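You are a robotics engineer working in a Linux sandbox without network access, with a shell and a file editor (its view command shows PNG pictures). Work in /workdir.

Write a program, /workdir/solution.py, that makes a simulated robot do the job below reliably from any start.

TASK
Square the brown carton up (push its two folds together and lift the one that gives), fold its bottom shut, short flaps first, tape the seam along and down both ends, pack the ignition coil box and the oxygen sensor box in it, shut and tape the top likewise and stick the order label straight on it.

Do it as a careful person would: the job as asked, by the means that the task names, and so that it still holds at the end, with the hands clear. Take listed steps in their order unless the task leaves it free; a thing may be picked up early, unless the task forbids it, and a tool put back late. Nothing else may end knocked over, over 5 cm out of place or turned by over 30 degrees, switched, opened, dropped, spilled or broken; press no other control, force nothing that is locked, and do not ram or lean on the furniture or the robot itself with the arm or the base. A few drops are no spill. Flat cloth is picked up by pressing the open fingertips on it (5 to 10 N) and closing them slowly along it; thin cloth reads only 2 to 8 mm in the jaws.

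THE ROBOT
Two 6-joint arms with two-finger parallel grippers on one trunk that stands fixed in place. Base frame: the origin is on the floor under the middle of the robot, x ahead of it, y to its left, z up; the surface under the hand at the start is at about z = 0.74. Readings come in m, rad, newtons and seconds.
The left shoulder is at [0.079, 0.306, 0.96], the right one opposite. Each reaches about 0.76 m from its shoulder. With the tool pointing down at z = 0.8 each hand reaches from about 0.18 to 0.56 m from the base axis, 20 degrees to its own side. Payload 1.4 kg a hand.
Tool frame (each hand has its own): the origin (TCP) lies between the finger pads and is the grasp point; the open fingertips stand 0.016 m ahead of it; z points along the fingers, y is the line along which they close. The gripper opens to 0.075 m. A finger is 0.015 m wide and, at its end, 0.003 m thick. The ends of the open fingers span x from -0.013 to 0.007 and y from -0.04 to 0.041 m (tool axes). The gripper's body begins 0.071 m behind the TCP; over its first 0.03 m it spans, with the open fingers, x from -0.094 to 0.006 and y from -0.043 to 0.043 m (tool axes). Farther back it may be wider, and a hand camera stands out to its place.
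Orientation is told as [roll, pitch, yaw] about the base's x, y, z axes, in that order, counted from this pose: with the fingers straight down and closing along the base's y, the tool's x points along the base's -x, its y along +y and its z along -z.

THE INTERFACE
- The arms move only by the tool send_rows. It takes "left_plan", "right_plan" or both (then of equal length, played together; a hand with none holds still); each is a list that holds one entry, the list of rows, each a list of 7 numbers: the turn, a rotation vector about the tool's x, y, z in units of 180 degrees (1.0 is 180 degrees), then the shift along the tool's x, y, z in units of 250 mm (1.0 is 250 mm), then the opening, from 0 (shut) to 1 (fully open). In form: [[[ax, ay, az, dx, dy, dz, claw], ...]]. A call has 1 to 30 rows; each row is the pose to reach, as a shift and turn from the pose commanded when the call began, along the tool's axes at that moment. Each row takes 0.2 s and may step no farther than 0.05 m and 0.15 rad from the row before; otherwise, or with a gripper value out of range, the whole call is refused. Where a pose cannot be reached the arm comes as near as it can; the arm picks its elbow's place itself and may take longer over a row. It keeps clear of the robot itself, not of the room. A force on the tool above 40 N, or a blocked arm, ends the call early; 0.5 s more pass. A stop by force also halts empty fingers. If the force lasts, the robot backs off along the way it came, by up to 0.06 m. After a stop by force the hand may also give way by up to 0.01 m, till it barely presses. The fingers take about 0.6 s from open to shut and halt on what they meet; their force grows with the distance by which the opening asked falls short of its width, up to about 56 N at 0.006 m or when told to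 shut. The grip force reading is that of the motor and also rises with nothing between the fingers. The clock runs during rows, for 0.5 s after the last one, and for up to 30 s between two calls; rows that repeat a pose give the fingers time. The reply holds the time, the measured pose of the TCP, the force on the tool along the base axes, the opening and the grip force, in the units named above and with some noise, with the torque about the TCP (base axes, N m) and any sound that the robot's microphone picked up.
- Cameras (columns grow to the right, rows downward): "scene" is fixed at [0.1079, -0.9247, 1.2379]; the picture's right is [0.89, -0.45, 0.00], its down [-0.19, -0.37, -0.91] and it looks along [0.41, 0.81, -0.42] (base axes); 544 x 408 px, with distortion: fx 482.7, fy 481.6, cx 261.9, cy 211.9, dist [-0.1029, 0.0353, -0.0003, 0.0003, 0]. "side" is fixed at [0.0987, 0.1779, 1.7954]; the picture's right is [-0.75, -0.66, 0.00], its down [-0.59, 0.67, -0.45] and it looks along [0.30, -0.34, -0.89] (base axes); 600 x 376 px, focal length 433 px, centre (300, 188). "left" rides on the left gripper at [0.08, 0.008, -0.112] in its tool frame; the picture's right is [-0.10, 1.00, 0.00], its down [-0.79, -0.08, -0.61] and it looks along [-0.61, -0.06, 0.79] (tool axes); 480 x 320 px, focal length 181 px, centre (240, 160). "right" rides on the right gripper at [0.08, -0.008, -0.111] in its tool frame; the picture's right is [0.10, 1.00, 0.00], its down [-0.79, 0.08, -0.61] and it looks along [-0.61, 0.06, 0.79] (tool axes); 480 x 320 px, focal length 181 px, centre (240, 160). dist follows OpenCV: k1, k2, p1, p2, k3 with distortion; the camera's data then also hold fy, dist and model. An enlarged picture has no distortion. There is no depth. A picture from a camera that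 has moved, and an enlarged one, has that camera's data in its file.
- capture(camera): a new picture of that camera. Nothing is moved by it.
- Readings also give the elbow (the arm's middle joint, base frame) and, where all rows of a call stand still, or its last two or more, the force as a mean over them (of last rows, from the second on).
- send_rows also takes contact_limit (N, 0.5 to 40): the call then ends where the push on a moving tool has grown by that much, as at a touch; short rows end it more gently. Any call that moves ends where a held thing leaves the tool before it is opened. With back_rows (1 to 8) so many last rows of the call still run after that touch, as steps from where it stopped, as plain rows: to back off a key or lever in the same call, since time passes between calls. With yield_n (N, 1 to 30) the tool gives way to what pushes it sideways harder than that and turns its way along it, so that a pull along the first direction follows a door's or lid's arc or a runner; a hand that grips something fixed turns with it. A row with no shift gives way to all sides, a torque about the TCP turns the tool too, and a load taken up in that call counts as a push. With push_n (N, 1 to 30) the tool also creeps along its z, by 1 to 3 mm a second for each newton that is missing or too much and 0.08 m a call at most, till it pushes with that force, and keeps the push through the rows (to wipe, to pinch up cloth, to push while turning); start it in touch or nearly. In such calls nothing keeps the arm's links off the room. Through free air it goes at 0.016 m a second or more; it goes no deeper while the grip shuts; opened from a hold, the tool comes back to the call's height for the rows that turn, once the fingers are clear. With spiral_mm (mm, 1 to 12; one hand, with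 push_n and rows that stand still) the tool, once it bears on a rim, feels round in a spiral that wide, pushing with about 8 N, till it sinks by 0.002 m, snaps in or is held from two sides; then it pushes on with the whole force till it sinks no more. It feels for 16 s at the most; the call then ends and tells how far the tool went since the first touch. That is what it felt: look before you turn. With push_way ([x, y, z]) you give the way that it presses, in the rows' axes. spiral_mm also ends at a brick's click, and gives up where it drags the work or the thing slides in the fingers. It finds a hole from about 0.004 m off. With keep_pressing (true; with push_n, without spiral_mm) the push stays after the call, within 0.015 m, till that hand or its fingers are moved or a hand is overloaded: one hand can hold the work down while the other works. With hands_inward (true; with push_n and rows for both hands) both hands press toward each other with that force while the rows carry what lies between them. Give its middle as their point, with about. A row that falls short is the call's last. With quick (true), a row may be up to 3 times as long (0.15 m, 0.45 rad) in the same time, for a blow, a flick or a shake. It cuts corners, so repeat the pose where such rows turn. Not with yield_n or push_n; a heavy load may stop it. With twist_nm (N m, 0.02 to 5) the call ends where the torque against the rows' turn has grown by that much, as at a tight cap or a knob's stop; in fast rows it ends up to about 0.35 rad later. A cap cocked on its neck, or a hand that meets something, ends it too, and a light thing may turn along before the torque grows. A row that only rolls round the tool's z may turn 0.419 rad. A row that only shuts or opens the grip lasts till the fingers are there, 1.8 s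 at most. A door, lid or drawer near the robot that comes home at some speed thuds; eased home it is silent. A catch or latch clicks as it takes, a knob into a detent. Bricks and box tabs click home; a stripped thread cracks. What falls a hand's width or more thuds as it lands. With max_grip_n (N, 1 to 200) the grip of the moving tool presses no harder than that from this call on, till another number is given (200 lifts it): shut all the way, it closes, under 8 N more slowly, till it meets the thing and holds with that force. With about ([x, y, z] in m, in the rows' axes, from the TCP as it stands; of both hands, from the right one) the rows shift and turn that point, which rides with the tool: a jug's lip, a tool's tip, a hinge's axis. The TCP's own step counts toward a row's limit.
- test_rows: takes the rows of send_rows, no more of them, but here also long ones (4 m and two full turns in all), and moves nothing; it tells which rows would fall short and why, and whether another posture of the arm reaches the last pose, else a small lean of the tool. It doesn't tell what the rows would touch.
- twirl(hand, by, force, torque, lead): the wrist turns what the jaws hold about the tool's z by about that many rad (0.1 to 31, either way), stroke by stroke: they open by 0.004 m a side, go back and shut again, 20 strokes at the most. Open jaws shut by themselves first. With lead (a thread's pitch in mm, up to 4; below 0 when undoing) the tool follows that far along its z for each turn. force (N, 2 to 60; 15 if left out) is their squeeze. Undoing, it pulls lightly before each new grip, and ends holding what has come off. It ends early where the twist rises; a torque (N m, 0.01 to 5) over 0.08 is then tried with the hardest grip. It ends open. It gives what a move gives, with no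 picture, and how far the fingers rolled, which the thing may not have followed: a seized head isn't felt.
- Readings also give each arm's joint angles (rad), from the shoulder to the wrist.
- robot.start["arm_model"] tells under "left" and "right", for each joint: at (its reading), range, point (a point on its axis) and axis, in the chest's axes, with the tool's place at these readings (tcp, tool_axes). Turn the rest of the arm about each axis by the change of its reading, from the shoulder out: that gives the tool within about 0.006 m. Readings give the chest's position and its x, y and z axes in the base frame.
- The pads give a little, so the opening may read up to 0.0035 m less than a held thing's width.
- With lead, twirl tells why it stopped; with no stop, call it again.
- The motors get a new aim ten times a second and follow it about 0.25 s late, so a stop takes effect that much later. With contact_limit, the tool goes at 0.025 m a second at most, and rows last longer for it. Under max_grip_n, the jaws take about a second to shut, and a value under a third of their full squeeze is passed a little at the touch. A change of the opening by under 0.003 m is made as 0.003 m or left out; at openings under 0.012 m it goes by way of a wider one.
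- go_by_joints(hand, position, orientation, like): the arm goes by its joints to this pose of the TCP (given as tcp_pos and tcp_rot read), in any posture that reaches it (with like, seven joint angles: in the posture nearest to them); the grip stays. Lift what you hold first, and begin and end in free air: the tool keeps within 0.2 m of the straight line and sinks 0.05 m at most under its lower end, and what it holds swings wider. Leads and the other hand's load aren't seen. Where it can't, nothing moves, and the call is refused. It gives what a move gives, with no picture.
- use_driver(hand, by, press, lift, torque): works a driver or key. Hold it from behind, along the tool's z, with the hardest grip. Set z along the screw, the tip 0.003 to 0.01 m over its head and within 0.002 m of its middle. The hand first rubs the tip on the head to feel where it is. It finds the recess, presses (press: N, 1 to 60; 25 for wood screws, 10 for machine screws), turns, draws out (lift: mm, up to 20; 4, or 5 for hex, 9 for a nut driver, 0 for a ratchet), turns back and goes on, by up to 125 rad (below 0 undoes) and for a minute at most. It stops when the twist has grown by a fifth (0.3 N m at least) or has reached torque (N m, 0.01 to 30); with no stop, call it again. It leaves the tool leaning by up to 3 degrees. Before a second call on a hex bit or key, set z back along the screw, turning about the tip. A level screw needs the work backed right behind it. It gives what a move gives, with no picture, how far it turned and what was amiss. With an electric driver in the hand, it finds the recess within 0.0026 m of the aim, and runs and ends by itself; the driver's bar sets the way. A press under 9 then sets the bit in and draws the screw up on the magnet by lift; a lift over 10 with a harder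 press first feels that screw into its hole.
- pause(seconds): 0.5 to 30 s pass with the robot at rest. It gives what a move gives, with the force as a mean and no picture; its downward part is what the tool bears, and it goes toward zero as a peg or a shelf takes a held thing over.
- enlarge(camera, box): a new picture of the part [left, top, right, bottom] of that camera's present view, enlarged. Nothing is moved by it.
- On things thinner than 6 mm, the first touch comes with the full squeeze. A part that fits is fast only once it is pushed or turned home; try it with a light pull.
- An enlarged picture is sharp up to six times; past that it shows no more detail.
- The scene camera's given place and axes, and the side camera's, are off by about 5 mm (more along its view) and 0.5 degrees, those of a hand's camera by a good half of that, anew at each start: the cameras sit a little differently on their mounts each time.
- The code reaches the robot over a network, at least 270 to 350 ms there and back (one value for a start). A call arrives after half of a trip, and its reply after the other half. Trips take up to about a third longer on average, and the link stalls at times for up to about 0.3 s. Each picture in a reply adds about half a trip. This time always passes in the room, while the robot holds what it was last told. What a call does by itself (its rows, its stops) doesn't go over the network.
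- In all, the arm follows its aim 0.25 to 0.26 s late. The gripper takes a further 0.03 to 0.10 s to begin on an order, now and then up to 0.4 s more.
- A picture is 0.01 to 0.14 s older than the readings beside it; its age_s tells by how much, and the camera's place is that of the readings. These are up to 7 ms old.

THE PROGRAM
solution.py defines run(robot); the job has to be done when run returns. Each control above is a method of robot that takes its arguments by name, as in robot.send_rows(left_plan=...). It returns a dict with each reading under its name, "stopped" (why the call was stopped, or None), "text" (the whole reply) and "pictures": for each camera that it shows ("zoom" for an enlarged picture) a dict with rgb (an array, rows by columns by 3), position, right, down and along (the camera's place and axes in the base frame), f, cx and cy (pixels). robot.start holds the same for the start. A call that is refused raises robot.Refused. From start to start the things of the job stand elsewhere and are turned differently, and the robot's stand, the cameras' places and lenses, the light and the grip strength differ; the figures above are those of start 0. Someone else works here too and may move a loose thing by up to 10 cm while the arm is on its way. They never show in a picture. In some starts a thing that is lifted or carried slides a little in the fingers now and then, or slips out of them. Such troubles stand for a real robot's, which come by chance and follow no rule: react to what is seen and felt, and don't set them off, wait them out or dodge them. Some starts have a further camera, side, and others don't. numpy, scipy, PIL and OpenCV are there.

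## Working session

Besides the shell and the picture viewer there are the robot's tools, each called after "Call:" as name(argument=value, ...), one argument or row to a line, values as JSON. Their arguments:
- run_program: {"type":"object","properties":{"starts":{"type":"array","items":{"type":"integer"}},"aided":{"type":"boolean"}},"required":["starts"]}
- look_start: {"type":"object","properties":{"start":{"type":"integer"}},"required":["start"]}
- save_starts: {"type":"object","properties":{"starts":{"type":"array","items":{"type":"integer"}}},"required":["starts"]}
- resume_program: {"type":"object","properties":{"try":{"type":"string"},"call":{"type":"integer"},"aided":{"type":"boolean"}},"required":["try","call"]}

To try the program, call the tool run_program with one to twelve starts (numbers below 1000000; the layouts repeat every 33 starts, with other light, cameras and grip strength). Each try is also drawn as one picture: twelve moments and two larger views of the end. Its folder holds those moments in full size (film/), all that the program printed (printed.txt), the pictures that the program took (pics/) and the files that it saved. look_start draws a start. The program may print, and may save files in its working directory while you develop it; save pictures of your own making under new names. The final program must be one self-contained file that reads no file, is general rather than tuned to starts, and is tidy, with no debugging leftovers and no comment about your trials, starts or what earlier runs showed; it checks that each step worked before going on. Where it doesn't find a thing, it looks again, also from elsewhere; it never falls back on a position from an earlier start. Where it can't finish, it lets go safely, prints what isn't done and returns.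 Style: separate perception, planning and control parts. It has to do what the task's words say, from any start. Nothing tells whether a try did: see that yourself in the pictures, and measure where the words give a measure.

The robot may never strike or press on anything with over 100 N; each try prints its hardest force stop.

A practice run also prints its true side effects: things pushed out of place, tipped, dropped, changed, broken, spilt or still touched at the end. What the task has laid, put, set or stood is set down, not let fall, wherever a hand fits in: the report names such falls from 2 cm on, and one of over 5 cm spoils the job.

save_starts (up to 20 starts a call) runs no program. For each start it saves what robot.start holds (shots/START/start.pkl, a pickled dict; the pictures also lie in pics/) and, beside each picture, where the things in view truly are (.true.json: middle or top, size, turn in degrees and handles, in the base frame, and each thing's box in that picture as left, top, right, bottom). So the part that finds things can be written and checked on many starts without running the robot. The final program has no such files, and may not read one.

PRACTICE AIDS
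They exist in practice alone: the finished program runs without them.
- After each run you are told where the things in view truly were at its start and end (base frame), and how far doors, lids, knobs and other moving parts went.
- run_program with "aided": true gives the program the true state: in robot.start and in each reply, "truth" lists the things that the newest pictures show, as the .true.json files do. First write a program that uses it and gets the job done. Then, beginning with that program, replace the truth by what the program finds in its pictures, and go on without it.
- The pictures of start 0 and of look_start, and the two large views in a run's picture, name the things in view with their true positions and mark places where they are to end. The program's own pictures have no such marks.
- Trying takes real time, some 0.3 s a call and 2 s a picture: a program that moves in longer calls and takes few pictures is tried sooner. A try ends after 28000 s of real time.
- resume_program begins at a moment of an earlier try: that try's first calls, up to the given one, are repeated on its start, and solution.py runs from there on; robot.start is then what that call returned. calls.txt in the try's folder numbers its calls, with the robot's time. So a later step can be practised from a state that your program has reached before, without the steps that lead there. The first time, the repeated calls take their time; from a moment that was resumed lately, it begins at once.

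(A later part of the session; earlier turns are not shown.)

```bash
cd /workdir && cat src/e_control.py && cat src/d_plan.py
```

```text
# ----------------------------------------------------------------------------------------------------------------------
# Control
# ----------------------------------------------------------------------------------------------------------------------


class Hand:
    """One arm: its readings, its last order, and the order that an aim calls for."""
    STIFFNESS = vec(80, 80, 80, 10, 10, 10)
    FRICTION = np.radians((0.18, 0.6, 0.38, 0.3, 0.32, 0.26))

    def __init__(self, side, start, calibration):
        self.side, self.calibration = side, calibration
        self.kin = Kinematics(start['arm_model'][side], vec(*start['chest position']))
        self.load, self.grasp, self.idle = None, None, True
        self.lag = np.zeros(6)
        self.read(start)
        self.ordered = self.wanted = self.q
        self.aim = Aim(self.pose, width=self.width)

    def read(self, reply):
        self.q = self.kin.ik(pose(from_rpy(reply[self.side + '_tcp_rot']), reply[self.side + '_tcp_pos']))[0]
        self.width = reply[self.side + '_gripper_width']

    @property
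    def torque(self):
        """What bends the joints: the arm's weight, and whatever holds the motors back from their order."""
        return self.kin.weight(self.q) - self.STIFFNESS * (self.ordered - self.lag - self.q)

    @property
    def pose(self):
        true = self.q + self.calibration.joint_errors(self.side, self.torque)
        return shifted(self.kin.fk(true), self.calibration.base_error(self.side))

    def point(self, at=TIP):
        return apply(self.pose, at)

    def balls(self):
        balls = hand_balls(max(self.width, self.aim.width))
        return np.vstack([balls, moved_balls(inv(self.grasp), self.load.balls)]) if self.load else balls

    def posture(self, aim):
        """The readings that go with an aim, the order that brings them about, and its distances from the limits."""
        T = shifted(aim.T, -self.calibration.base_error(self.side))
        q = self.kin.ik(T)[0]
        wrench = aim.wrench
        if self.load:
            wrench = wrench + Aim(aim.T, Z * self.load.weight * aim.bears, apply(inv(self.grasp), self.load.middle)).wrench
        effort = wrench @ self.kin.jacobian(q)
        reading = q - self.calibration.joint_errors(self.side, self.kin.weight(q) - effort)
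        order = reading + effort / self.STIFFNESS
        return reading, order, np.minimum(self.kin.margins(order), self.kin.margins(q) + 0.1) - 10 * gap(self.kin.fk(q), T)[0]

    def margin(self, aims):
        return min(self.posture(aim)[2].min() for aim in aims)


class Rig:
    """Turns aims into rows."""

    def __init__(self, robot, calibration):
        self.robot = robot
        self.hands = self.left, self.right = [Hand(side, robot.start, calibration) for side in ('left', 'right')]

    def read(self, reply):
        for hand in self.hands:
            hand.read(reply)
        return reply

    def other(self, hand):
        return self.left if hand is self.right else self.right

    def pause(self, seconds):
        self.read(self.robot.pause(seconds=seconds))

    def relax(self, hand):
        """Orders the arm to where it is, so that its order is known."""
        q, T = hand.q, hand.kin.fk(hand.q)
        with contextlib.suppress(self.robot.Refused):
            self.read(self.robot.go_by_joints(hand=hand.side, position=T[:3, 3].tolist(), orientation=to_rpy(T[:3, :3]).tolist(),
                                              like=np.insert(q, 2, 0).tolist()))
            hand.ordered = q
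        hand.wanted, hand.lag = hand.q, np.zeros(6)
        hand.aim = Aim(hand.pose, width=hand.aim.width, bears=0)

    def send(self, orders, **options):
        """orders: for each hand, up to 30 rows of six joint angles and the opening."""
        plans = {}
        for hand, rows in orders.items():
            steps = [inv(hand.kin.fk(hand.ordered)) @ hand.kin.fk(row[:6]) for row in rows]
            plans[hand.side + '_plan'] = [[np.r_[rotvec(D[:3, :3]) / math.pi, D[:3, 3] / 0.25, np.clip(row[6] / OPEN, 0, 1)].tolist()
                                           for D, row in zip(steps, rows)]]
        try:
            reply = self.read(self.robot.send_rows(**plans, **options))
        except self.robot.Refused as refusal:
            reply = {'stopped': str(refusal)}
        for hand, rows in orders.items():
            hand.ordered, hand.aim.width = rows[-1, :6], rows[-1, 6]
        if reply['stopped'] or 'approached as far as' in reply['text']:
            short = not all(near(hand.kin.fk(hand.q), hand.kin.fk(hand.ordered), 0.03, 10) for hand in orders)
            for hand in orders:
                hand.ordered = hand.q if reply['stopped'] else hand.ordered
                self.relax(hand)
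            if reply['stopped'] or short:
                raise Setback(reply['stopped'] or 'an arm fell short of its aim')

    def play(self, plans, **options):
        """plans: for each hand, equally many aims; rows are put in between where the steps are too long."""
        orders, sizes = {}, []
        for hand, aims in plans.items():
            rows, hand.idle = [np.r_[hand.ordered, hand.aim.width]], False
            for aim in aims:
                wanted, order, margins = hand.posture(aim)
                if margins.min() < -0.2:
                    raise Setback('a pose is out of the %s hand\'s reach' % hand.side)
                hand.lag, hand.wanted = np.clip(hand.lag + 2 * (wanted - hand.wanted), -hand.FRICTION, hand.FRICTION), wanted
                rows.append(np.r_[np.clip(order + hand.lag, *(hand.kin.range + (0.01, -0.01)).T), aim.width])
            poses = [hand.kin.fk(row[:6]) for row in rows]
            sizes.append([max(np.divide(gap(A, B), (0.047, 0.14))) for A, B in zip(poses, poses[1:])])
            orders[hand] = np.array(rows)
        ticks = np.r_[0, np.cumsum(np.floor(np.max(sizes, 0)) + 1)]
        for part in np.array_split(np.arange(ticks[-1]) + 1, math.ceil(ticks[-1] / 30)):
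            self.send({hand: np.column_stack([np.interp(part, ticks, c) for c in rows.T]) for hand, rows in orders.items()}, **options)
        for hand, aims in plans.items():
            hand.aim = aims[-1]

    def move(self, goals, step=0.008, rest=0, **options):
        """goals: for each hand, equally many aims that the hands pass together, at about step metres a row."""
        plans = {hand: [hand.aim] for hand in goals}
        for aims in zip(*goals.values()):
            count = 1
            for hand, aim in zip(goals, aims):
                last = plans[hand][-1]
                shift, turn = gap(*(hand.kin.fk(hand.posture(a)[1]) for a in (last, aim)))
                count = max(count, round(shift / step), round(turn / (0.05 + 2.5 * step)))
            for hand, aim in zip(goals, aims):
                plans[hand] += [plans[hand][-1].towards(aim, (k + 1) / count) for k in range(count)]
        self.play({hand: plan[1:] + plan[-1:] * rest for hand, plan in plans.items()}, **options)

    def slacken(self):
        goals = {hand: [Aim(hand.pose)] for hand in self.hands if not hand.idle}
        if goals:
            self.move(goals)

    def grip(self, hand, width, squeeze=200):
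        aim = hand.aim.towards(hand.aim, 1)
        aim.width = width
        self.play({hand: [aim] * (4 if squeeze == 200 else 8)}, max_grip_n=squeeze)

    def travel(self, hand, goal, blocks):
        """Goes round the blocks and the other arm to a goal in free air."""
        if goal.width is not None and not hand.load:
            hand.aim.width = goal.width
        goal = goal.but(width=hand.aim.width)
        other = self.other(hand)
        kin, balls, still = hand.kin, hand.balls(), arm_balls(other.kin, other.kin.ik(other.pose)[0][None], other.balls())
        way = route(kin, kin.ik(hand.aim.T)[0], kin.ik(goal.T)[0], lambda Q: clearance(kin, Q, balls, blocks, still))
        aims = [Aim(kin.fk(q), width=hand.aim.width) for q in paced(kin, way)]
        self.play({hand: aims + [goal] * 2})


# ----------------------------------------------------------------------------------------------------------------------
# Planning: ways, grasps and places
# ----------------------------------------------------------------------------------------------------------------------

FINGER_BALLS = 14


def hand_balls(width):
    """Balls (x, y, z, radius) in the tool frame that cover the gripper and its camera."""
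    finger = [(0.002, 0.001, 0.011, 0.006), (-0.006, 0.003, -0.004, 0.011), (-0.01, 0.007, -0.025, 0.016),
              (-0.03, 0.006, -0.025, 0.012), (-0.01, 0.012, -0.052, 0.02), (-0.048, 0.01, -0.048, 0.015),
              (-0.083, 0.01, -0.06, 0.015)]
    balls = [(x, s * (y + width / 2), z, r) for x, y, z, r in finger for s in (1, -1)]
    balls += [(x, y, -0.076, 0.016) for x in (-0.008, -0.044, -0.08) for y in (-0.03, 0, 0.03)]
    balls += [(-0.044, 0, -0.11, 0.033), (-0.044, 0, -0.166, 0.04), (0.01, 0, -0.123, 0.012), (0.045, 0, -0.123, 0.012),
              (0.085, 0, -0.123, 0.024)]
    return np.array(balls)


def arm_balls(kin, Q, balls):
    """Centres (postures x balls x 3) and radii of the balls that cover an arm and what it carries."""
    (shoulder, elbow, wrist, centre), R, tcp = kin.chain(Q)
    across = np.cross(Z, (shoulder - kin.base) / kin.offset)
    motor = np.cross(across, (wrist - centre) / kin.link)
    links = [elbow + (wrist - elbow) * s for s in (0, 0.25, 0.5, 0.75, 1)] + [(shoulder + elbow) / 2, centre + motor * 0.035, centre + motor * 0.072]
    centres = np.concatenate([np.stack(links, 1), np.einsum('nij,mj->nmi', R, balls[:, :3]) + tcp[:, None]], 1)
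    return centres, np.r_[0.055, 0.04, 0.04, 0.04, 0.045, 0.045, 0.035, 0.036, balls[:, 3]]


def clearance(kin, Q, balls, blocks, other=None, floor=TABLE):
    """For each posture, the least gap to the table, the trunk, the upper arm, the blocks and the other arm's balls."""
    P, r = arm_balls(kin, np.atleast_2d(Q), balls)
    gaps = [P[..., 2] - floor] + [b.distance(P) for b in TRUNK + list(blocks)]
    for s in (0.25, 0.5, 0.75, 1):
        upper = P[:, :1] * (1 - s) + kin.base * s
        gaps.append(np.linalg.norm(P - upper, axis=2) - 0.045 + (np.arange(len(r)) < 6))
    if other is not None:
        gaps.append((cdist(P.reshape(-1, 3), other[0][0]) - other[1]).min(1).reshape(P.shape[:2]))
    return (np.min(gaps, 0) - r).min(1)


def arms_gap(*sweeps):
    """The least gap between two arms, each given as a hand and the aims that it passes."""
    (P, r), (Q, s) = (arm_balls(hand.kin, [hand.kin.ik(aim.T)[0] for aim in aims], hand.balls()) for hand, aims in sweeps)
    return min((cdist(p, q) - r[:, None] - s).min() for p in P for q in Q)


def route(kin, q0, q1, room, margin=0.035):
    """A short, smooth way between two postures that keeps the margin where it can; room(Q) gives the gaps."""
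    s = (0.5 + 0.5 * np.sin(np.linspace(-1.2, 1.2, 31)) / math.sin(1.2))[:, None]
    line = q0 + (q1 - q0) * s
    ends = room(line[[0, -1]])
    want = np.minimum(margin, np.minimum(ends[0] + 0.15 * s, ends[1] + 0.15 * (1 - s)))[:, 0]
    if np.all(room(line) >= want - 0.003):
        return line
    low, high = np.minimum(kin.range[:, 0] + 0.06, line.min(0)), np.maximum(kin.range[:, 1] - 0.06, line.max(0))
    low[2] = min(0.75, line[:, 2].min())
    bumps = np.sin(math.pi * s * (1, 2, 3)) / (1, 2, 3)
    rng, best = np.random.default_rng(0), np.zeros((3, 6))
    for spread in (0.4, 0.3, 0.2, 0.15, 0.1, 0.07, 0.05):
        bends = best + rng.normal(size=(70, 3, 6)) * spread * rng.uniform(0, 1.5, (70, 1, 1))
        bends[0] = best
        Q = np.clip(line + bumps @ bends, low, high)
        short = np.maximum(0, want - room(Q.reshape(-1, 6)).reshape(len(Q), -1))
        tool = kin.chain(Q.reshape(-1, 6))[2].reshape(len(Q), -1, 3)
        cost = sum(np.linalg.norm(np.diff(path, axis=1), axis=2).sum(1) for path in (Q, 3 * tool)) + 20 * short.sum(1) + 150 * short.max(1)
        best, way = bends[cost.argmin()], Q[cost.argmin()]
    return way


def paced(kin, way):
    """Postures along a way, a row apart, that slow down at both ends."""
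    poses = [kin.fk(q) for q in way]
    rows = np.cumsum([0] + [max(np.divide(gap(A, B), (0.042, 0.125))) + 1e-6 for A, B in zip(poses, poses[1:])])
    steps = np.r_[0.5, np.ones(math.ceil(rows[-1] - 1)), 0.5]
    return np.column_stack([np.interp(np.cumsum(steps) / steps.sum() * rows[-1], rows, c) for c in way.T])


TIP, OPEN, NONE = vec(0.002, 0, 0.016), 0.075, np.zeros(3)


class Setback(Exception):
    """A step did not go as planned."""


class Aim:
    """A true pose of the tool, what it exerts there, its opening, and the share of its load that it bears."""

    def __init__(self, T, force=NONE, at=TIP, torque=NONE, width=None, bears=1.0):
        self.T, self.width, self.bears = T, width, bears
        self.wrench = np.r_[force, np.cross(T[:3, :3] @ at, force) + torque]

    def but(self, **changes):
        aim = Aim(self.T)
        vars(aim).update(vars(self), **changes)
        return aim

    def towards(self, goal, s):
        goal = goal.but(width=self.width) if goal.width is None else goal
        mixed = {name: getattr(self, name) * (1 - s) + getattr(goal, name) * s for name in ('wrench', 'width', 'bears')}
        return self.but(T=blend(self.T, goal.T, s), **mixed)


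def touch(F, axes, point, force=NONE, at=TIP, torque=NONE, **more):
    """The aim that puts a point of the tool at a place; the axes, the place and the forces are in the frame F."""
    return Aim(F @ pose(axes, point - axes @ at), F[:3, :3] @ force, at, F[:3, :3] @ torque, **more)


def reachable(hand, strokes, want=0.06, blocks=None, touching=FINGER_BALLS):
    """The first of these strokes that the hand can make with room to spare, else the one that comes nearest.

    With blocks given, all of the arm but the balls that may be touching has to stay clear of them.
    """
    tried = []
    for stroke in strokes:
        room = hand.margin(stroke) / want
        if blocks is not None and room > 0:
            gaps = clearance(hand.kin, [hand.kin.ik(aim.T)[0] for aim in stroke], hand_balls(0)[touching:], blocks)
            room = min(room, math.exp(gaps.min() / 0.015 - 1))
        tried.append((room, -len(tried), stroke))
        if room > 1:
            break
    if not tried:
        raise Setback('the %s hand has no way to do that' % hand.side)
    return max(tried)[2]


def eased(hand, aim, at=TIP):
    """The aim, leaned away from the shoulder as far as is needed to reach it."""
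    side, tried = np.cross(aim.T[:3, 3] - hand.kin.base, Z), []
    for angle in range(0, 60, 2):
        R = rot(side, rad(angle)) @ aim.T[:3, :3]
        leaned = aim.but(T=pose(R, apply(aim.T, at) - R @ at))
        tried.append((hand.posture(leaned)[2][:4].min(), -angle, leaned))
        if tried[-1][0] > 0.065:
            break
    return max(tried)[2]


def above(hand, T, height, **more):
    return eased(hand, Aim(shifted(T, Z * height), **more))


VIEWS = (((0.2, 0.22), (0.5, 0.1), (0.2, -0.42), (0.5, -0.42)), ((0.25, 0.05), (0.55, -0.1), (0.25, -0.5), (0.6, -0.3)),
         ((0.38, 0.3), (0.6, 0.1), (0.3, -0.25), (0.55, -0.2)), ((0.3, 0.1), (0.45, 0.25), (0.36, -0.55), (0.55, -0.55)))


def viewpoint(hand, eye, target):
    """The aim with which the hand's camera looks at the target past the fingertips, from as near the eye as it can."""
    def view(place):
        axes = tool_axes(target - place, hand.kin.base - target - Z) @ rot(Y, rad(15))
        return [touch(np.eye(4), axes, place, at=vec(0.08, 0, -0.112), width=OPEN)]
    shifts = sorted(itertools.product((0, -0.04, 0.04, -0.08, 0.08), repeat=3), key=np.linalg.norm)
    return reachable(hand, (view(eye + shift) for shift in shifts), 0.1)[0]


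def overlook(hand, thing):
    place = thing.frame[:3, 3]
    return viewpoint(hand, place + (hand.kin.base - place) * (0.4, 0.4, 0) + 0.42 * Z, place)


def lookouts(hand, target):
    """An aim from which the hand's camera sees the target, and the same swung ever farther to the hand's own side."""
    eye, way = (vec(0.3, 0.22, 1.16), Z) if hand.side == 'left' else (vec(0.25, -0.48, 1.16), -Z)
    aim, shoulder = viewpoint(hand, eye, target), hand.kin.base
    return [aim.but(T=pose(R, shoulder - R @ shoulder) @ aim.T) for R in (rot(way, turn) for turn in np.arange(0, 1.1, 0.15))]


def backed_off(T):
    return shifted(T, -0.045 * T[:3, 2])


def can_grasp(hand, T, blocks, room=0.006):
    q, margin = hand.kin.ik(T)
    standing = [block for block in blocks if block.T[2, 3] > TABLE + 0.01]
    return (margin > 0.05 and clearance(hand.kin, q, hand_balls(OPEN), standing, floor=TABLE + 0.006 - room)[0] > room
            and hand.margin([Aim(T, 3 * Z), Aim(shifted(T, 0.015 * Z), 3 * Z)]) > 0.03 and hand.margin([above(hand, backed_off(T), 0.04)]) > 0)


def lies_on_table(thing, T, edge):
    return apply(inv(edge) @ T, thing.parts[0].corners)[:, 0].min() > 0.025


def free_places(thing, places, blocks, edge):
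    """Those of the places (x, y, yaw) where the thing lies well on the table, and is lowered clear of the blocks."""
    for place in places:
        T = flat_pose(*place)
        P = apply(T, [thing.balls[:, :3], thing.balls[:, :3] + 0.05 * Z])
        if lies_on_table(thing, T, edge) and all((block.distance(P) - thing.balls[:, 3]).min() > 0.02 for block in blocks):
            yield T


LEANS = -10, 10, -25, -40, -52


def grasps(thing, hands, T, blocks, room=0.006):
    """The hands and grasps that fit the thing where it lies at T."""
    for lean, hand, turned in itertools.product(LEANS, hands, (True, False)):
        grasp = thing.grasp(thing.handle, lean, turned)
        if grasp is not None and can_grasp(hand, T @ grasp, blocks, room):
            yield hand, grasp


def plan_carry(thing, hands, places, blocks):
    """A hand, a grasp and one of the places, such that the hand can take the thing there; else None."""
    places = list(itertools.islice(places, 400))
    for hand, grasp in grasps(thing, hands, thing.frame, blocks):
        for place in places:
            if can_grasp(hand, place @ grasp, blocks, 0.015):
                return hand, grasp, place


def plan_slide(thing, hands, blocks, edge):
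    """The shift that slides the thing past the blocks to where a hand can grasp it, or to a corner of such a way; else None."""
    def room(start, end):
        P = apply(thing.frame, thing.balls[:, :3]) + np.linspace(start, end, 9)[:, None]
        return min((block.distance(P) - thing.balls[:, 3]).min() for block in blocks)

    def in_reach(shift):
        return all(any(grasps(thing, hands, shifted(thing.frame, d), blocks, 0.015)) for d in (shift, 0.75 * shift))
    shifts = sorted(grid(both(0.32), both(0.32), 0.02, 0).reshape(-1, 3), key=np.linalg.norm)[9:]
    shifts = [T[:3, 3] - thing.frame[:3, 3] for T in free_places(thing, thing.state[:3] + shifts, blocks, edge)]
    least = min(0, room(NONE, NONE) - 0.004)
    legs = [shift for shift in shifts if room(NONE, shift) >= least]
    corners = (leg for goal in itertools.islice(filter(in_reach, shifts), 30) for leg in legs if room(leg, goal) > 0.015)
    return next(itertools.chain(filter(in_reach, legs), corners), None)


def plan_drag(thing, hands, blocks, edge):
    """A hand, a grasp and a shift that draw the thing nearer by one end, or else away from the trunk; else None."""
    def drags():
        for lean, hand, end in itertools.product(LEANS, hands, thing.ends):
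            shift = thing.frame[:3, 0] * math.copysign(0.07, end[0])
            if unit(hand.kin.base - apply(thing.frame, end)) @ shift > 0.035:
                yield hand, grasp_at(vec(end[0] * 0.85, *thing.handle[1:]), lean, end[0] < 0), shift
        for tilt, lean, hand, turned in itertools.product((-18, 18, -28, 28), LEANS[:2], hands, (True, False)):
            if thing.state[0] < 0.3:
                yield hand, nudged(grasp_at(thing.handle, lean, turned), np.r_[NONE, X * rad(tilt)]), X * 0.04
    for hand, grasp, shift in drags():
        if lies_on_table(thing, shifted(thing.frame, shift), edge) and all(can_grasp(hand, shifted(thing.frame @ grasp, d), blocks) for d in (0, shift)):
            return hand, grasp, shift
```

```bash
cd /workdir && sed -n 1,330p src/f_job.py
```

```text
# ----------------------------------------------------------------------------------------------------------------------
# The job
# ----------------------------------------------------------------------------------------------------------------------


def succeeds(name, action, *arguments):
    try:
        action(*arguments)
    except Setback as setback:
        print('Trying to %s: %s' % (name, setback))
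        return False
    return True


class Job:
    """The steps of the job; each looks first, acts, and checks what came of it."""

    def __init__(self, robot):
        calibration = Calibration()
        self.rig = Rig(robot, calibration)
        self.eyes = Eyes(robot, self.rig.hands, calibration)
        self.left, self.right = self.rig.hands
        self.carton, self.gun, self.feeder, self.leaflet = Carton(), Gun(), Feeder(), Leaflet()
        self.items = [Item('ignition coil box', (0.15, 0.052, 0.045), 'blue', 2.5), Item('oxygen sensor box', (0.11, 0.045, 0.04), 'green', 1.2)]
        self.label = None
        self.on_table, self.patience = [], 24
        self.edge, self.flat_spot, self.spot = None, None, vec(0.42, -0.14)

    def steps(self):
        def closing(end):
            return [('fold the right %s flap' % end, self.fold_short, RIGHT), ('fold the left %s flap' % end, self.fold_short, LEFT),
                    ('fold the front %s flap' % end, self.fold_long, FRONT), ('fold the back %s flap' % end, self.fold_long, BACK),
                    ('tape the ' + end, self.tape)]
        return [('find the things', self.survey), ('lay the gun ready', self.park_gun), ('make room', self.make_room),
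                ('draw the carton near', self.slide_carton), ('square the carton up', self.square_up),
                ('stand it on end', self.stand_up, Carton.BOTTOM_UP), *closing('bottom'),
                ('lay the carton down', self.lay_down), ('stand it upright', self.stand_up, Carton.UPRIGHT),
                ('pack the first box', self.pack), ('pack the second box', self.pack),
                *closing('top'), ('lay the label on', self.lay_label), ('press the label down', self.press_label),
                ('put the gun back', self.return_gun)]

    def blocks(self, *without):
        return [block for thing in self.on_table if thing not in (*without, self.left.load, self.right.load) for block in thing.blocks()]

    def go(self, hand, *aims, step=0.008, within=1.0, **options):
        self.make_way(hand, aims)
        self.rig.move({hand: aims}, step, **options)
        if gap(hand.pose, hand.aim.T)[0] > within:
            raise Setback('something holds the %s hand back' % hand.side)

    def go_both(self, strokes, **options):
        self.rig.move({hand: [eased(hand, aim) for aim in aims] for hand, aims in zip(self.rig.hands, strokes)}, **options)

    def travel(self, hand, aim):
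        self.make_way(hand, [aim])
        self.rig.travel(hand, aim, self.blocks() + [BEYOND])

    def make_way(self, hand, aims):
        other = self.rig.other(hand)
        if other.idle and arms_gap((hand, aims), (other, [other.aim])) < 0.05:
            self.watch(other, aims)

    def watch(self, hand, other_aims=()):
        """Takes the hand out of the other's way, to where its camera sees the carton."""
        other = self.rig.other(hand)
        for aim in lookouts(hand, vec(*self.spot, TABLE + 0.1)):
            if arms_gap((hand, [aim]), (other, [other.aim, *other_aims])) > 0.08:
                break
        if max(gap(aim.T, hand.aim.T)) > 0.05:
            self.rig.travel(hand, aim, self.blocks())
        hand.idle = True

    def see(self, thing, *spread):
        pictures = self.eyes.pictures(thing, self.blocks(thing) if thing in self.on_table else [])
        if not self.eyes.locate(thing, thing.spread(*spread), pictures):
            raise Setback('the %s is not to be seen' % thing.name)
        return pictures

    def confirm(self, thing, *spread):
        """A last look at a thing for which a hand stands ready."""
        before = thing.frame
        self.see(thing, *spread)
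        if not near(before, thing.frame, 0.03, 14):
            raise Setback('the %s has moved' % thing.name)

    def line_up(self, hand, stroke, thing, *spread):
        """Goes to where stroke() begins, and plans it anew after a last look at the thing."""
        self.travel(hand, stroke()[0])
        self.confirm(thing, *spread)
        aims = stroke()
        if not near(aims[0].T, hand.aim.T, 0.06, 25):
            self.travel(hand, aims[0])
        return aims

    def check_grasp(self, hand, thing, *spread):
        """Sees the hand's load beside the thing, and notes how it now sits in the jaws."""
        held, before = Held(hand), hand.grasp
        pictures = [self.eyes.picture(camera, self.blocks(thing)) for camera in self.eyes.first]
        if not self.eyes.match([thing, held], [thing.spread(*spread)], pictures):
            raise Setback('the %s is not to be seen beside the %s' % (held.name, thing.name))
        hand.grasp = held.seat
        if not near(before, hand.grasp, 0.012, 8):
            raise Setback('the %s has slid in the jaws' % held.name)

    def look_round(self, things):
        """Looks over the table from ever more sides until these things are found."""
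        def found(thing):
            if thing in self.on_table:
                return self.eyes.locate(thing, thing.spread(0.01, 0.08, *thing.play), pictures)
            return self.eyes.find(thing, pictures)
        pictures = []
        for count, views in enumerate(VIEWS):
            for hand, eye, target in zip(self.rig.hands, views[::2], views[1::2]):
                self.rig.travel(hand, viewpoint(hand, vec(*eye, 1.18), vec(*target, TABLE)), self.blocks() + [Block(np.eye(4), (0, -1, 0), (1, 1, 0.85))])
                hand.idle = True
            pictures = pictures[-4:] + [self.eyes.picture(camera) for camera in self.eyes.first]
            things = [thing for thing in things if not (count and found(thing))]
            if not things:
                return pictures
        raise Setback('the %s is not to be seen' % things[0].name)

    def let_go(self, hand):
        """Sets the hand's load down where it lay, or draws the hand back from what it touches."""
        if hand.load and hand.width > hand.load.width / 2 > hand.aim.width:
            self.go(hand, above(hand, hand.pose, max(0.05, min(0.15, 0.98 - hand.point()[2]))))
            self.put(hand, hand.load.frame)
        elif hand.point()[2] < 1.02 and not hand.idle:
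            hand.load = None
            self.go(hand, Aim(hand.pose))
            self.rig.grip(hand, min(OPEN, hand.width + 0.02))
            self.go(hand, above(hand, shifted(hand.aim.T, -0.06 * hand.aim.T[:3, 2]), 0.015))
        hand.load = None

    def recover(self):
        """Both hands stop pushing, let go and withdraw, and everything is looked for anew."""
        hands = self.rig.hands
        succeeds('stop pushing', self.rig.slacken)
        for action in (self.let_go, self.watch, self.rig.relax):
            waiting = hands
            for _ in range(3):
                waiting = [hand for hand in waiting if not succeeds('withdraw', action, hand)]
        if any(hand.load or not hand.idle for hand in hands):
            return False
        succeeds('look round', self.look_round, [thing for thing in self.on_table if not (thing is self.feeder and self.label)])
        return True

    def attempt(self, name, step, *arguments):
        for _ in range(7):
            if succeeds(name, step, *arguments):
                return True
            self.patience -= 1
            if not self.recover() or self.patience < 0:
                break
        return False

    def survey(self):
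        things = [self.carton, *self.items, self.feeder, self.gun, self.leaflet]
        for hand in self.rig.hands:
            self.rig.relax(hand)
        pictures = self.look_round(things)
        self.eyes.match(things, [thing.spread(0.005, 0.03) for thing in things], pictures)
        self.on_table, self.edge = things, table_edge(pictures, things)
        self.choose_spot()

    def choose_spot(self):
        """Where the carton is worked on: well on the table, and with room for the left hand beside the feeder."""
        def room(place):
            q = self.left.kin.ik(Squaring(place).left(0, out=0.015).T)[0]
            return min(0.01, clearance(self.left.kin, q, hand_balls(0), self.feeder.blocks(), floor=0)[0])
        depth = np.clip(0.1 - apply(inv(self.edge), (0, -0.15, TABLE))[0], 0.415, 0.445)
        self.spot = vec(depth, -0.14 - (depth - 0.415))
        self.flat_spot = max((flat_pose(min(depth, 0.43) - back, y, 0) for back in (0, 0.015) for y in (-0.2, -0.21, -0.22, -0.23)), key=room)

    def seize(self, hand, thing, grasp):
        """Grips the thing where it is seen to lie from just above."""
        self.travel(hand, above(hand, thing.frame @ grasp, 0.09, width=OPEN))
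        self.confirm(thing, 0.008, 0.06)
        T = thing.frame @ grasp
        self.go(hand, above(hand, T, 0.045), Aim(T, bears=0), step=0.015, within=0.016, contact_limit=18)
        self.rig.grip(hand, 0, thing.squeeze)
        if not 0.75 < hand.width / thing.width < 1.2:
            raise Setback('the %s is not in the jaws' % thing.name)
        thing.note_home()
        return T

    def take(self, hand, thing, grasp):
        T = self.seize(hand, thing, grasp)
        hand.load, hand.grasp = thing, grasp
        self.go(hand, above(hand, T, 0.008), above(hand, T, 0.03), step=0.012)

    def release(self, hand, width):
        self.rig.grip(hand, width)
        hand.load = None

    def put(self, hand, place):
        T, thing = place @ hand.grasp, hand.load
        self.travel(hand, above(hand, T, 0.03))
        self.go(hand, above(hand, T, 0.004), above(hand, T, -0.002, bears=0), within=0.025)
        thing.put(place)
        self.leave(hand, T)

    def leave(self, hand, T):
        self.release(hand, OPEN)
        self.go(hand, above(hand, backed_off(T), 0), above(hand, backed_off(T), 0.04), step=0.02)

    def carry(self, thing, hands, places):
        """Takes the thing to one of the places(); where no hand can, it is first drawn nearer."""
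        for _ in range(4):
            plan = plan_carry(thing, hands, places(), self.blocks(thing))
            if plan:
                hand, grasp, place = plan
                self.watch(self.rig.other(hand))
                self.take(hand, thing, grasp)
                self.put(hand, place)
                return self.confirm(thing, 0.008, 0.06)
            self.draw_near(thing, hands)
        raise Setback('no hand can carry the %s' % thing.name)

    def see_moved(self, hand, thing, change):
        thing.put(thing.frame @ change)
        self.travel(hand, overlook(hand, thing))
        self.see(thing, 0.015, 0.15)

    def push(self, hand, thing, stroke):
        self.watch(self.rig.other(hand))
        aims = self.line_up(hand, stroke, thing, 0.008, 0.06)
        thing.note_home()
        self.go(hand, *aims, step=0.01)

    def slide(self, hand, thing, shift, spots):
        def stroke():
            strokes = (dragging(hand, thing.frame, shifted(thing.frame, shift), spot, thing.weight) for spot in spots)
            return reachable(hand, strokes, 0.04, self.blocks(thing))
        self.push(hand, thing, stroke)

    def draw_near(self, thing, hands):
        """Drags the thing by one end, or slides it under a fingertip; a box that lies too far for that is hooked."""
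        def hooking_stroke():
            return reachable(hand, (hooking(hand, thing, end, camera) for end in thing.ends for camera in (1, -1)), 0.04, blocks, 0)
        hands, blocks = sorted(hands, key=lambda hand: np.linalg.norm(thing.frame[:3, 3] - hand.kin.base)), self.blocks(thing)
        hand, grasp, shift = plan_drag(thing, hands, blocks, self.edge) or (hands[0], None, None)
        inward = (hand.kin.base - thing.frame[:3, 3]) * (1, 1, 0)
        if grasp is not None:
            self.watch(self.rig.other(hand))
            self.go(hand, Aim(shifted(self.seize(hand, thing, grasp), shift)))
            self.leave(hand, hand.aim.T)
        elif thing is not self.gun and np.linalg.norm(inward) > 0.47:
            self.push(hand, thing, hooking_stroke)
            shift = thing.frame[:3, 1] * math.copysign(0.028, thing.frame[:3, 1] @ inward)
        else:
            shift = plan_slide(thing, hands, blocks, self.edge)
            if shift is None:
                raise Setback('the %s is hemmed in' % thing.name)
            self.slide(hand, thing, shift, thing.tops)
        self.see_moved(hand, thing, pose(np.eye(3), shift @ thing.frame[:3, :3]))

    def gun_grasp(self):
        return grasp_at(Gun.HANDLE, 15)

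    def gun_ready(self, place, room):
        T = place @ self.gun_grasp()
        return self.right.margin([Aim(shifted(T, Z * 0.04), 5 * Z)]) > room and can_grasp(self.right, T, self.blocks(self.gun))

    def gun_places(self):
        """Places out of the carton's way, where the gun can be gripped with the camera toward its nose."""
        places = [np.r_[(x, y) - (rot(Z, rad(yaw)) @ Gun.ROLL)[:2], rad(yaw)]
                  for x in np.arange(0.42, 0.53, 0.02) for y in np.arange(-0.69, -0.58, 0.02) for yaw in (25, 35, 45)]
        places.sort(key=lambda p: np.linalg.norm((p - self.gun.state[:3]) * (1, 1, 0.1)))
        return (T for T in free_places(self.gun, places, self.blocks(self.gun), self.edge) if self.gun_ready(T, 0.15))

    def park_gun(self):
        self.carry(self.gun, [self.right], self.gun_places)

    def topple_gun(self):
        """Tips the gun from the edge of its roll onto its plate, or the other way if only that has room."""
        gun = self.gun
        blocked = [not list(free_places(gun, [gun.state[:3] + side * 0.065 * gun.frame[:3, 1]], self.blocks(gun), self.edge)) for side in (-1, 1)]
        side = 1 if blocked == [True, False] else -1
        self.slide(self.right, gun, side * 0.055 * gun.frame[:3, 1], gun.tops + side * 0.014 * Y)
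        turn = rot(X, -side * math.pi / 2)
        self.see_moved(self.right, gun, pose(turn, Gun.ROLL + side * 0.085 * Y - turn @ (*Gun.ROLL[:2], 0.055)))

    def right_gun(self):
        """Rolls a fallen gun from upside down onto its edge, and topples it from there."""
        def places(yaws=(60, -120)):
            spots = itertools.product((0.46, 0.42, 0.5), (-0.56, -0.6, -0.52), np.radians(yaws))
            return free_places(gun, spots, self.blocks(gun), self.edge)

        def rolled_places():
            return (place @ gun.rolled(gun.ON_NOSE) @ inv(gun.rolled(gun.state[3:])) for place in places(range(0, -360, -15)))
        gun, hands = self.gun, [self.right]
        for _ in range(6):
            if gun.quarter_turns == 0:
                return
            if gun.quarter_turns == 1:
                self.topple_gun()
            else:
                self.carry(gun, hands, rolled_places if plan_carry(gun, hands, rolled_places(), self.blocks(gun)) else places)
        raise Setback('the tape gun does not lie on its plate')

    def return_gun(self):
        home = self.gun.home[:3]
        inward = unit(self.right.kin.base[:2] - home[:2])
        places = [flat_pose(*home + (*inward * shift, rad(turn))) for shift, turn in ((0, 0), (0.015, 0), (0.015, -10), (0.025, -17), (0.035, -21))]
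        self.right_gun()
        if not near(self.gun.frame, places[0], 0.03, 14):
            self.carry(self.gun, [self.right], lambda: places)
        self.watch(self.right)

    def work_place(self, stance):
        return flat_pose(self.spot[0], -0.215, rad(12)) if stance == Carton.UPRIGHT else flat_pose(*self.spot, rad(20))

    def places_near(self, item, blocks):
        places = np.array(list(itertools.product(np.arange(0.26, 0.65, 0.02), np.arange(-0.44, 0.37, 0.02), np.radians(range(-180, 180, 15)))))
        change = np.c_[places[:, :2] - item.state[:2], 0.05 * wrap(places[:, 2] - item.state[2])]
        return free_places(item, places[np.argsort(np.linalg.norm(change, axis=1))], self.blocks(item) + blocks, self.edge)

    def make_room(self):
        """Moves the items out of the way of the carton and of the hand at its left fold."""
        zones = [Block(self.flat_spot, (-0.15, -0.3, 0), (0.15, 0.2, 0.1)), Block(self.flat_spot, (-0.1, 0, 0), (0.1, 0.27, 0.1))]
        for item in sorted(self.items, key=lambda item: -item.state[1]):
            if min(zone.distance(apply(item.frame, item.balls[:, :3])).min() for zone in zones) < 0.03:
                self.carry(item, self.rig.hands, lambda: self.places_near(item, zones))

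    def slide_carton(self):
        goal = self.flat_spot
        for _ in range(4):
            if near(self.carton.frame, goal, 0.02, 6):
```

```bash
cd /workdir && sed -n 330,643p src/f_job.py
```

```text
            if near(self.carton.frame, goal, 0.02, 6):
                return
            own_side = np.clip(0.18 * self.carton.state[2], -0.09, 0.09)
            strokes = {hand: reachable(hand, (dragging(hand, self.carton.frame, goal, (x, y, 2 * BOARD))
                                              for x in (own_side * np.sign(y), 0, -0.09, 0.09)), 0.03)
                       for hand, y in zip(self.rig.hands, (0.135, -0.115))}
            for hand, stroke in strokes.items():
                self.travel(hand, stroke[0])
            self.rig.move(strokes, 0.01)
            self.carton.put(goal)
            self.see(self.carton, 0.015, 0.1)
        raise Setback('the carton does not follow the fingers')

    def square_up(self):
        left, right, carton = self.left, self.right, self.carton
        if carton.opening > 65:
            return
        angle, down = (2, 3) if carton.opening < 8 else (carton.opening, 0)
        if down:
            self.slide_carton()
        stroke = Squaring(carton.frame)
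        self.travel(left, eased(left, stroke.left(0, out=0.015, up=0.09)))
        self.travel(right, eased(right, stroke.right(angle, 0, 0, out=0.015, up=0.09)))
        self.confirm(carton, 0.006, 0.03)
        stroke = Squaring(carton.frame)
        self.go_both(stroke.meeting(angle, down), max_grip_n=15)
        stroke.feel(left, right, angle)
        self.go_both(stroke.opening(angle))
        self.go(left, stroke.left(0, 24, 0.025, 0.03), stroke.left(0, 24, 0.05, 0.09), stroke.left(0, 24, 0.14, 0.14), step=0.025)
        carton.state[3] = rad(82)
        self.watch(left)
        self.go(right, *stroke.overbending())
        self.watch(right)
        self.see(carton, 0.012, 0.08, 0.2)
        if carton.opening < 65:
            raise Setback('the carton has not opened')

    def slide_tube(self):
        """Slides the lying tube between two fingertips to where its flap can be taken."""
        carton, goal = self.carton, flat_pose(self.spot[0] + 0.012, self.flat_spot[1, 3], rad(3))
        for _ in range(3):
            if near(carton.frame, shifted(goal, 0.015 * Y), 0.045, 14):
                return
            for hand in self.rig.hands:
                self.travel(hand, sliding(hand, carton.frame, goal)[0])
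            self.confirm(carton, 0.008, 0.06, 0.04)
            self.rig.move({hand: sliding(hand, carton.frame, goal) for hand in self.rig.hands})
            carton.put(goal)
            self.see(carton, 0.015, 0.1, 0.1)
        raise Setback('the carton does not follow the fingers')

    def stand_up(self, stance):
        """Stands the lying carton on its far end."""
        def stroke():
            start = carton.frame
            crease = apply(inv(start), carton.crease(BACK)[:3, 3])
            vault = vaulting(start, crease, shifted(end, (0.015, -0.015, 0)), HEIGHT + (BOARD if stance == carton.UPRIGHT else FLAP))
            return onto_upper_flap(start, crease) + [eased(right, aim, 0.05 * Z) for aim in vault]
        right, carton, end = self.right, self.carton, self.work_place(stance)
        if carton.stance == stance:
            return
        self.square_up()
        self.slide_tube()
        self.watch(self.left)
        self.make_way(right, stroke())
        aims = self.line_up(right, stroke, carton, 0.008, 0.06, 0.04)
        self.go(right, *aims[1:4], step=0.02, within=0.02)
        self.go(right, aims[4], step=0.004, max_grip_n=200)
        self.grip_board(right)
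        carton.expect(stance, end)
        self.go(right, *aims[5:], step=0.01)
        self.rig.grip(right, 0.035)
        self.go(right, above(right, right.aim.T, 0.06), step=0.015)
        self.see(carton, 0.015, 0.12, 0.2, (0.05, 0.05, 0.1, 0.05))
        if carton.stance != stance:
            raise Setback('the carton has fallen back')

    def grip_board(self, hand):
        self.rig.grip(hand, 0)
        if not 0.001 < hand.width < 0.007:
            raise Setback('the flap is not in the jaws')

    def see_flap(self, side):
        self.see(self.carton, 0.01, 0.08, 0.06, 0.04 + Carton.LOOSE * np.eye(4)[side])
        return self.carton.flaps[side]

    def fold_short(self, side):
        """Holds the flap bent well past flat, so that it springs back little."""
        right, carton = self.right, self.carton
        depth = 0.035 if carton.stance == carton.BOTTOM_UP else 0.031

        def stroke():
            return reachable(right, (ramping(right, carton.crease(side), depth, swivel) for swivel in (0, 6, -6, 12, -12, 18, -18)),
                             blocks=carton.part_blocks()[4:8:2])
        self.lead_carton(self.work_place(carton.stance))
        self.watch(self.left)
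        aims = self.line_up(right, stroke, carton, 0.006, 0.04, 0.03, [0.04] * 4)
        self.go(right, *aims[:-4], rest=2)
        for _ in range(2):
            short = right.point()[2] - carton.crease(side)[2, 3] + depth
            if short > 0.005:
                self.go(right, right.aim.but(T=shifted(right.aim.T, -Z * 0.004)), step=0.002)
        self.rig.pause(25)
        self.go(right, *aims[-4:], step=0.012)
        carton.state[3], carton.state[4 + side] = rad(88), rad(77)
        if self.see_flap(side) < 52:
            raise Setback('the flap has sprung back')

    def take_flap(self, strokes):
        """The left jaws take a long flap; strokes(pitch) gives the choices. Gives what remains of the stroke."""
        def stroke():
            return reachable(self.left, (s for pitch in range(5, 33, 3) for s in strokes(pitch)), 0.05, self.blocks(self.carton))
        aims = self.line_up(self.left, stroke, self.carton, 0.006, 0.04, 0.03, [0.04] * 4)
        self.go(self.left, *aims[:2], step=0.015, within=0.015)
        self.grip_board(self.left)
        return aims[2:]

    def leave_flap(self, aims):
        self.go(self.left, *aims[:-1])
        self.rig.grip(self.left, 0.022)
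        self.go(self.left, aims[-1], step=0.015)

    def lead_carton(self, place, shift=0.04, turn=12):
        """Leads the carton to the place by a long flap, unless it is about there."""
        carton = self.carton
        for _ in range(3):
            if near(carton.frame, place, shift, turn):
                return
            self.watch(self.right)
            self.leave_flap(self.take_flap(lambda pitch: [leading(carton.crease(side), carton.flaps[side], pitch, place @ inv(carton.frame))
                                                          for side in (BACK, FRONT)]))
            carton.put(place)
            self.see(carton, 0.01, 0.08, 0.06, [0.05] * 4)
        raise Setback('the carton does not follow the hand')

    def fold_long(self, side):
        """While the first long flap passes over the short ones, the right hand holds them down."""
        left, right, carton = self.left, self.right, self.carton
        self.lead_carton(self.work_place(carton.stance))
        if side == FRONT:
            self.travel(right, bridging(carton.top, 0.1))
        aims = self.take_flap(lambda pitch: [rolling_over(carton.crease(side), carton.flaps[side], pitch)])
        if side == FRONT:
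            self.go(right, bridging(carton.top, 0.025), bridging(carton.top, -0.002, 2))
            self.go(left, *aims[:2], within=0.015)
            self.go(right, bridging(carton.top, 0.11), step=0.015)
            self.watch(right)
        self.go(left, *aims[1:4], within=0.015)
        self.go(left, *aims[4:-2])
        self.rig.pause(10)
        self.leave_flap(aims[-2:])
        carton.state[[3, 4 + RIGHT, 4 + LEFT, 4 + side]] = np.radians((89, 87, 87, 44))
        if self.see_flap(side) < 35:
            raise Setback('the flap has sprung back')

    def tape(self):
        left, right, carton = self.left, self.right, self.carton
        ajar, place = max(carton.flaps[[FRONT, BACK]]) < 62, flat_pose(self.spot[0], -0.105, rad(52))
        self.right_gun()
        if not self.gun_ready(self.gun.frame, 0.03):
            self.park_gun()
        if ajar:
            self.lead_carton(place, 0.018, 4)
        elif not near(carton.frame, place, 0.025, 6):
            self.shove_carton(place, 0, 4)
        self.travel(left, eased(left, straddling(carton.top, 0.1)))
        self.take(right, self.gun, self.gun_grasp())
        self.travel(right, Taping(carton.top, right.grasp).onto_first_end()[0])
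        self.check_grasp(right, carton, 0.006, 0.04, 0.01, [0.05] * 4)
        top, gun = carton.top, Taping(carton.top, right.grasp)
        self.go(left, *shutting(top, ajar), within=0.02)
        carton.state[3:] = math.pi / 2
        self.go(right, *gun.onto_first_end())
        gun.feel(right, Y)
        self.go(right, *gun.onto_top())
        gun.feel(right, Z)
        self.go(right, *gun.to_middle(), within=0.025)
        self.go(left, *stepping_aside(top), step=0.015)
        self.go(right, *gun.to_corner())
        gun.feel(right, Z)
        self.go(right, *gun.round_corner(), within=0.02)
        self.go(left, steadying(top, 0.002, 18, 2))
        self.go(right, *gun.onto_second_end())
        gun.feel(right, Y)
        self.go(right, *gun.cutting())
        self.go(left, steadying(top, 0.002, 18))
        self.go(right, *gun.leaving(), step=0.012)
        self.go(left, steadying(top, 0.002), steadying(top, 0.05), eased(left, steadying(top @ pose(np.eye(3), (0.03, 0.12, 0)), 0.06)), step=0.015)
        self.put(right, next(self.gun_places(), self.gun.frame))
        self.check_tape()
        carton.taped = True

    def check_tape(self):
        top = self.carton.top
        self.watch(self.left)
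        self.travel(self.right, viewpoint(self.right, apply(top, (-0.2, -0.28, 0.07)), apply(top, (-0.03, -0.2, -0.15))))
        contrast = tape_contrast(self.carton, self.see(self.carton, 0.01, 0.06))
        if (contrast < 0.12).any():
            raise Setback('a stretch of the seam is bare')

    def shove_carton(self, place, offset, push):
        """Moves the shut carton between two fingertips, which stand so far off the middle of its end walls."""
        def stroke(hand):
            start, end = carton.top, place @ inv(carton.frame) @ carton.top
            rows = [(start, 0.03, 0.08), (start, 0.025), *[(blend(start, end, s), 0, 0, push) for s in np.linspace(0, 1, 7)], (end, 0.03), (end, 0.06, 0.05)]
            return [shoving(hand, offset, *row) for row in rows]
        carton = self.carton
        for hand in self.rig.hands:
            self.travel(hand, stroke(hand)[0])
        self.confirm(carton, 0.01, 0.06)
        self.rig.move({hand: stroke(hand)[1:] for hand in self.rig.hands})
        carton.put(place)

    def lay_down(self):
        """Lifts the carton between two fingertips, about which it swings onto its side."""
        def pinch(F, *rows, step=0.008):
            self.rig.move({hand: [pinching(hand, F, *row) for row in rows] for hand in self.rig.hands}, step)
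        carton = self.carton
        if carton.stance != carton.BOTTOM_UP:
            return
        if carton.state[2] > rad(22):
            self.shove_carton(flat_pose(*carton.state[:2], rad(14)), 0.055, 1)
        for hand in self.rig.hands:
            self.travel(hand, pinching(hand, carton.frame, -0.045, 0.16, 0.05))
        self.confirm(carton, 0.012, 0.1)
        start, end = carton.frame, flat_pose(self.spot[0], -0.125, rad(6))
        pinch(start, (-0.045, 0.12, 0.02), step=0.015)
        carton.expect(carton.ON_SIDE, end @ pose(np.eye(3), -Y * WIDTH / 2))
        pinch(start, (-0.045, 0.12, 0, 2), (-0.045, 0.12, 0, 8), (-0.02, 0.145, 0, 8), (0, 0.168, 0, 8), (0.02, 0.188, 0, 8), step=0.006)
        pinch(end, (0, 0.184, 0, 8), (0, 0.122, 0, 8), (0, 0.122), (0, 0.122, 0.025))
        pinch(end, (0, 0.2, 0.07), step=0.02)
        self.see(carton, 0.015, 0.1)
        if carton.stance != carton.ON_SIDE:
            raise Setback('the carton has fallen back')

    def pack(self):
        right, carton = self.right, self.carton
        items = [item for item in self.items if item in self.on_table]
        item = min(items, key=lambda i: np.linalg.norm(i.frame[:3, 3] - right.kin.base))
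        grasps = [grasp_at(item.handle, Item.LEAN, turned) for turned in (False, True)]

        def ways(place, spare=0.0):
            return [g for g in grasps if right.kin.ik(shifted(place @ g, Z * 0.02))[1] > spare and can_grasp(right, place @ g, self.blocks(item))]

        def stroke():
            ends = sorted((1, -1), key=lambda end: -end * right.aim.T[:3, 0] @ carton.frame[:3, 1])
            return reachable(right, (packing(right, item, carton.frame, len(items) == 2, end) for end in ends), blocks=carton.part_blocks())
        if not ways(item.frame, 0.1):
            self.carry(item, self.rig.hands, lambda: (T for T in self.places_near(item, []) if ways(T, 0.2)))
        if not ways(item.frame):
            raise Setback('the right hand cannot take the %s' % item.name)
        self.watch(self.left)
        self.take(right, item, max(ways(item.frame), key=lambda g: right.kin.ik(item.frame @ g)[1]))
        down = self.line_up(right, stroke, carton, 0.006, 0.04, 0, [0.04] * 4)
        self.go(right, *down[:3], within=0.02)
        self.go(right, *down[3:], rest=2, within=0.025)
        self.release(right, item.width + 0.009)
        self.on_table.remove(item)
        self.go(right, *down[-2::-1], step=0.012)
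        if area_inside(item, carton, self.see(carton, 0.008, 0.06, 0, [0.04] * 4)) < 0.3:
            self.on_table.append(item)
            raise Setback('the %s is not in the carton' % item.name)

    def label_place(self):
        return self.carton.top @ pose(rot(Z, -math.pi / 2), (-0.038, 0, BOARD / 2))

    def take_label(self):
        """Gives the way in which the left jaws hold it."""
        left, feeder = self.left, self.feeder

        def source():
            return shifted(feeder.frame, Z * Feeder.HEIGHT)
        strokes = (lifting_label(source(), grasp) + laying_label(self.label_place(), grasp) for grasp in label_grasps())
        dab = self.right, [dabbing(self.right, self.label_place(), 0.035, 0)]
        grasp = inv(source()) @ reachable(left, (s for s in strokes if arms_gap((left, s[-1:]), dab) > 0.04), blocks=self.blocks())[2].T
        aims = self.line_up(left, lambda: lifting_label(source(), grasp), feeder, 0.006, 0.04)
        self.go(left, *aims[:3], within=0.012)
        self.rig.grip(left, 0)
        self.go(left, *aims[3:], step=0.012)
        return grasp

    def lay_label(self):
        """The left hand lays the label on till it lies straight, and lets go once the right hand has pressed its far end down."""
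        left, right = self.left, self.right
        self.watch(right)
        if self.label and self.eyes.follow(self.label, self.label.spread(0.02, 0.2), self.eyes.pictures(self.label, [])):
            return
        grasp, label = self.take_label(), Label()
        self.label, place = label, self.label_place()
        self.travel(left, laying_label(place, grasp)[0])
        for tries_left in (2, 1, 0):
            self.go(left, *laying_label(place, grasp)[1:3], step=0.006)
            self.travel(right, dabbing(right, self.label_place(), 0.085, 0.05))
            label.put(self.label_place())
            label.rise = rad(8)
            self.see(label, 0.01, 0.1)
            if near(label.frame, self.label_place(), 0.01, 2.5) or not tries_left:
                break
            self.go(left, *laying_label(place, grasp)[1::-1])
            place = self.label_place() @ inv(label.frame) @ place
        self.go(right, *[dabbing(right, label.frame, 0.035, *row) for row in ((0.025, 0), (0.002, 0), (0.002, 10))])
        self.go(left, *laying_label(place, grasp)[3:], step=0.006)
        self.watch(left)

    def press_label(self):
        right, label = self.right, self.label
        label.rise = 0
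        if right.idle:
            self.travel(right, dabbing(right, label.frame, 0.04, 0.05))
        self.go(right, *[dabbing(right, label.frame, along, *row) for along in (0.04, 0.02, 0, -0.02, -0.04)
                         for row in ((0.015, 0), (0.002, 0), (0.002, 9), (0.002, 0), (0.015, 0))], dabbing(right, label.frame, 0.06, 0.08))
        self.see(label, 0.008, 0.05)
        if not near(label.frame, self.label_place(), 0.03, 8):
            print('Not done: the label has stuck askew')
```

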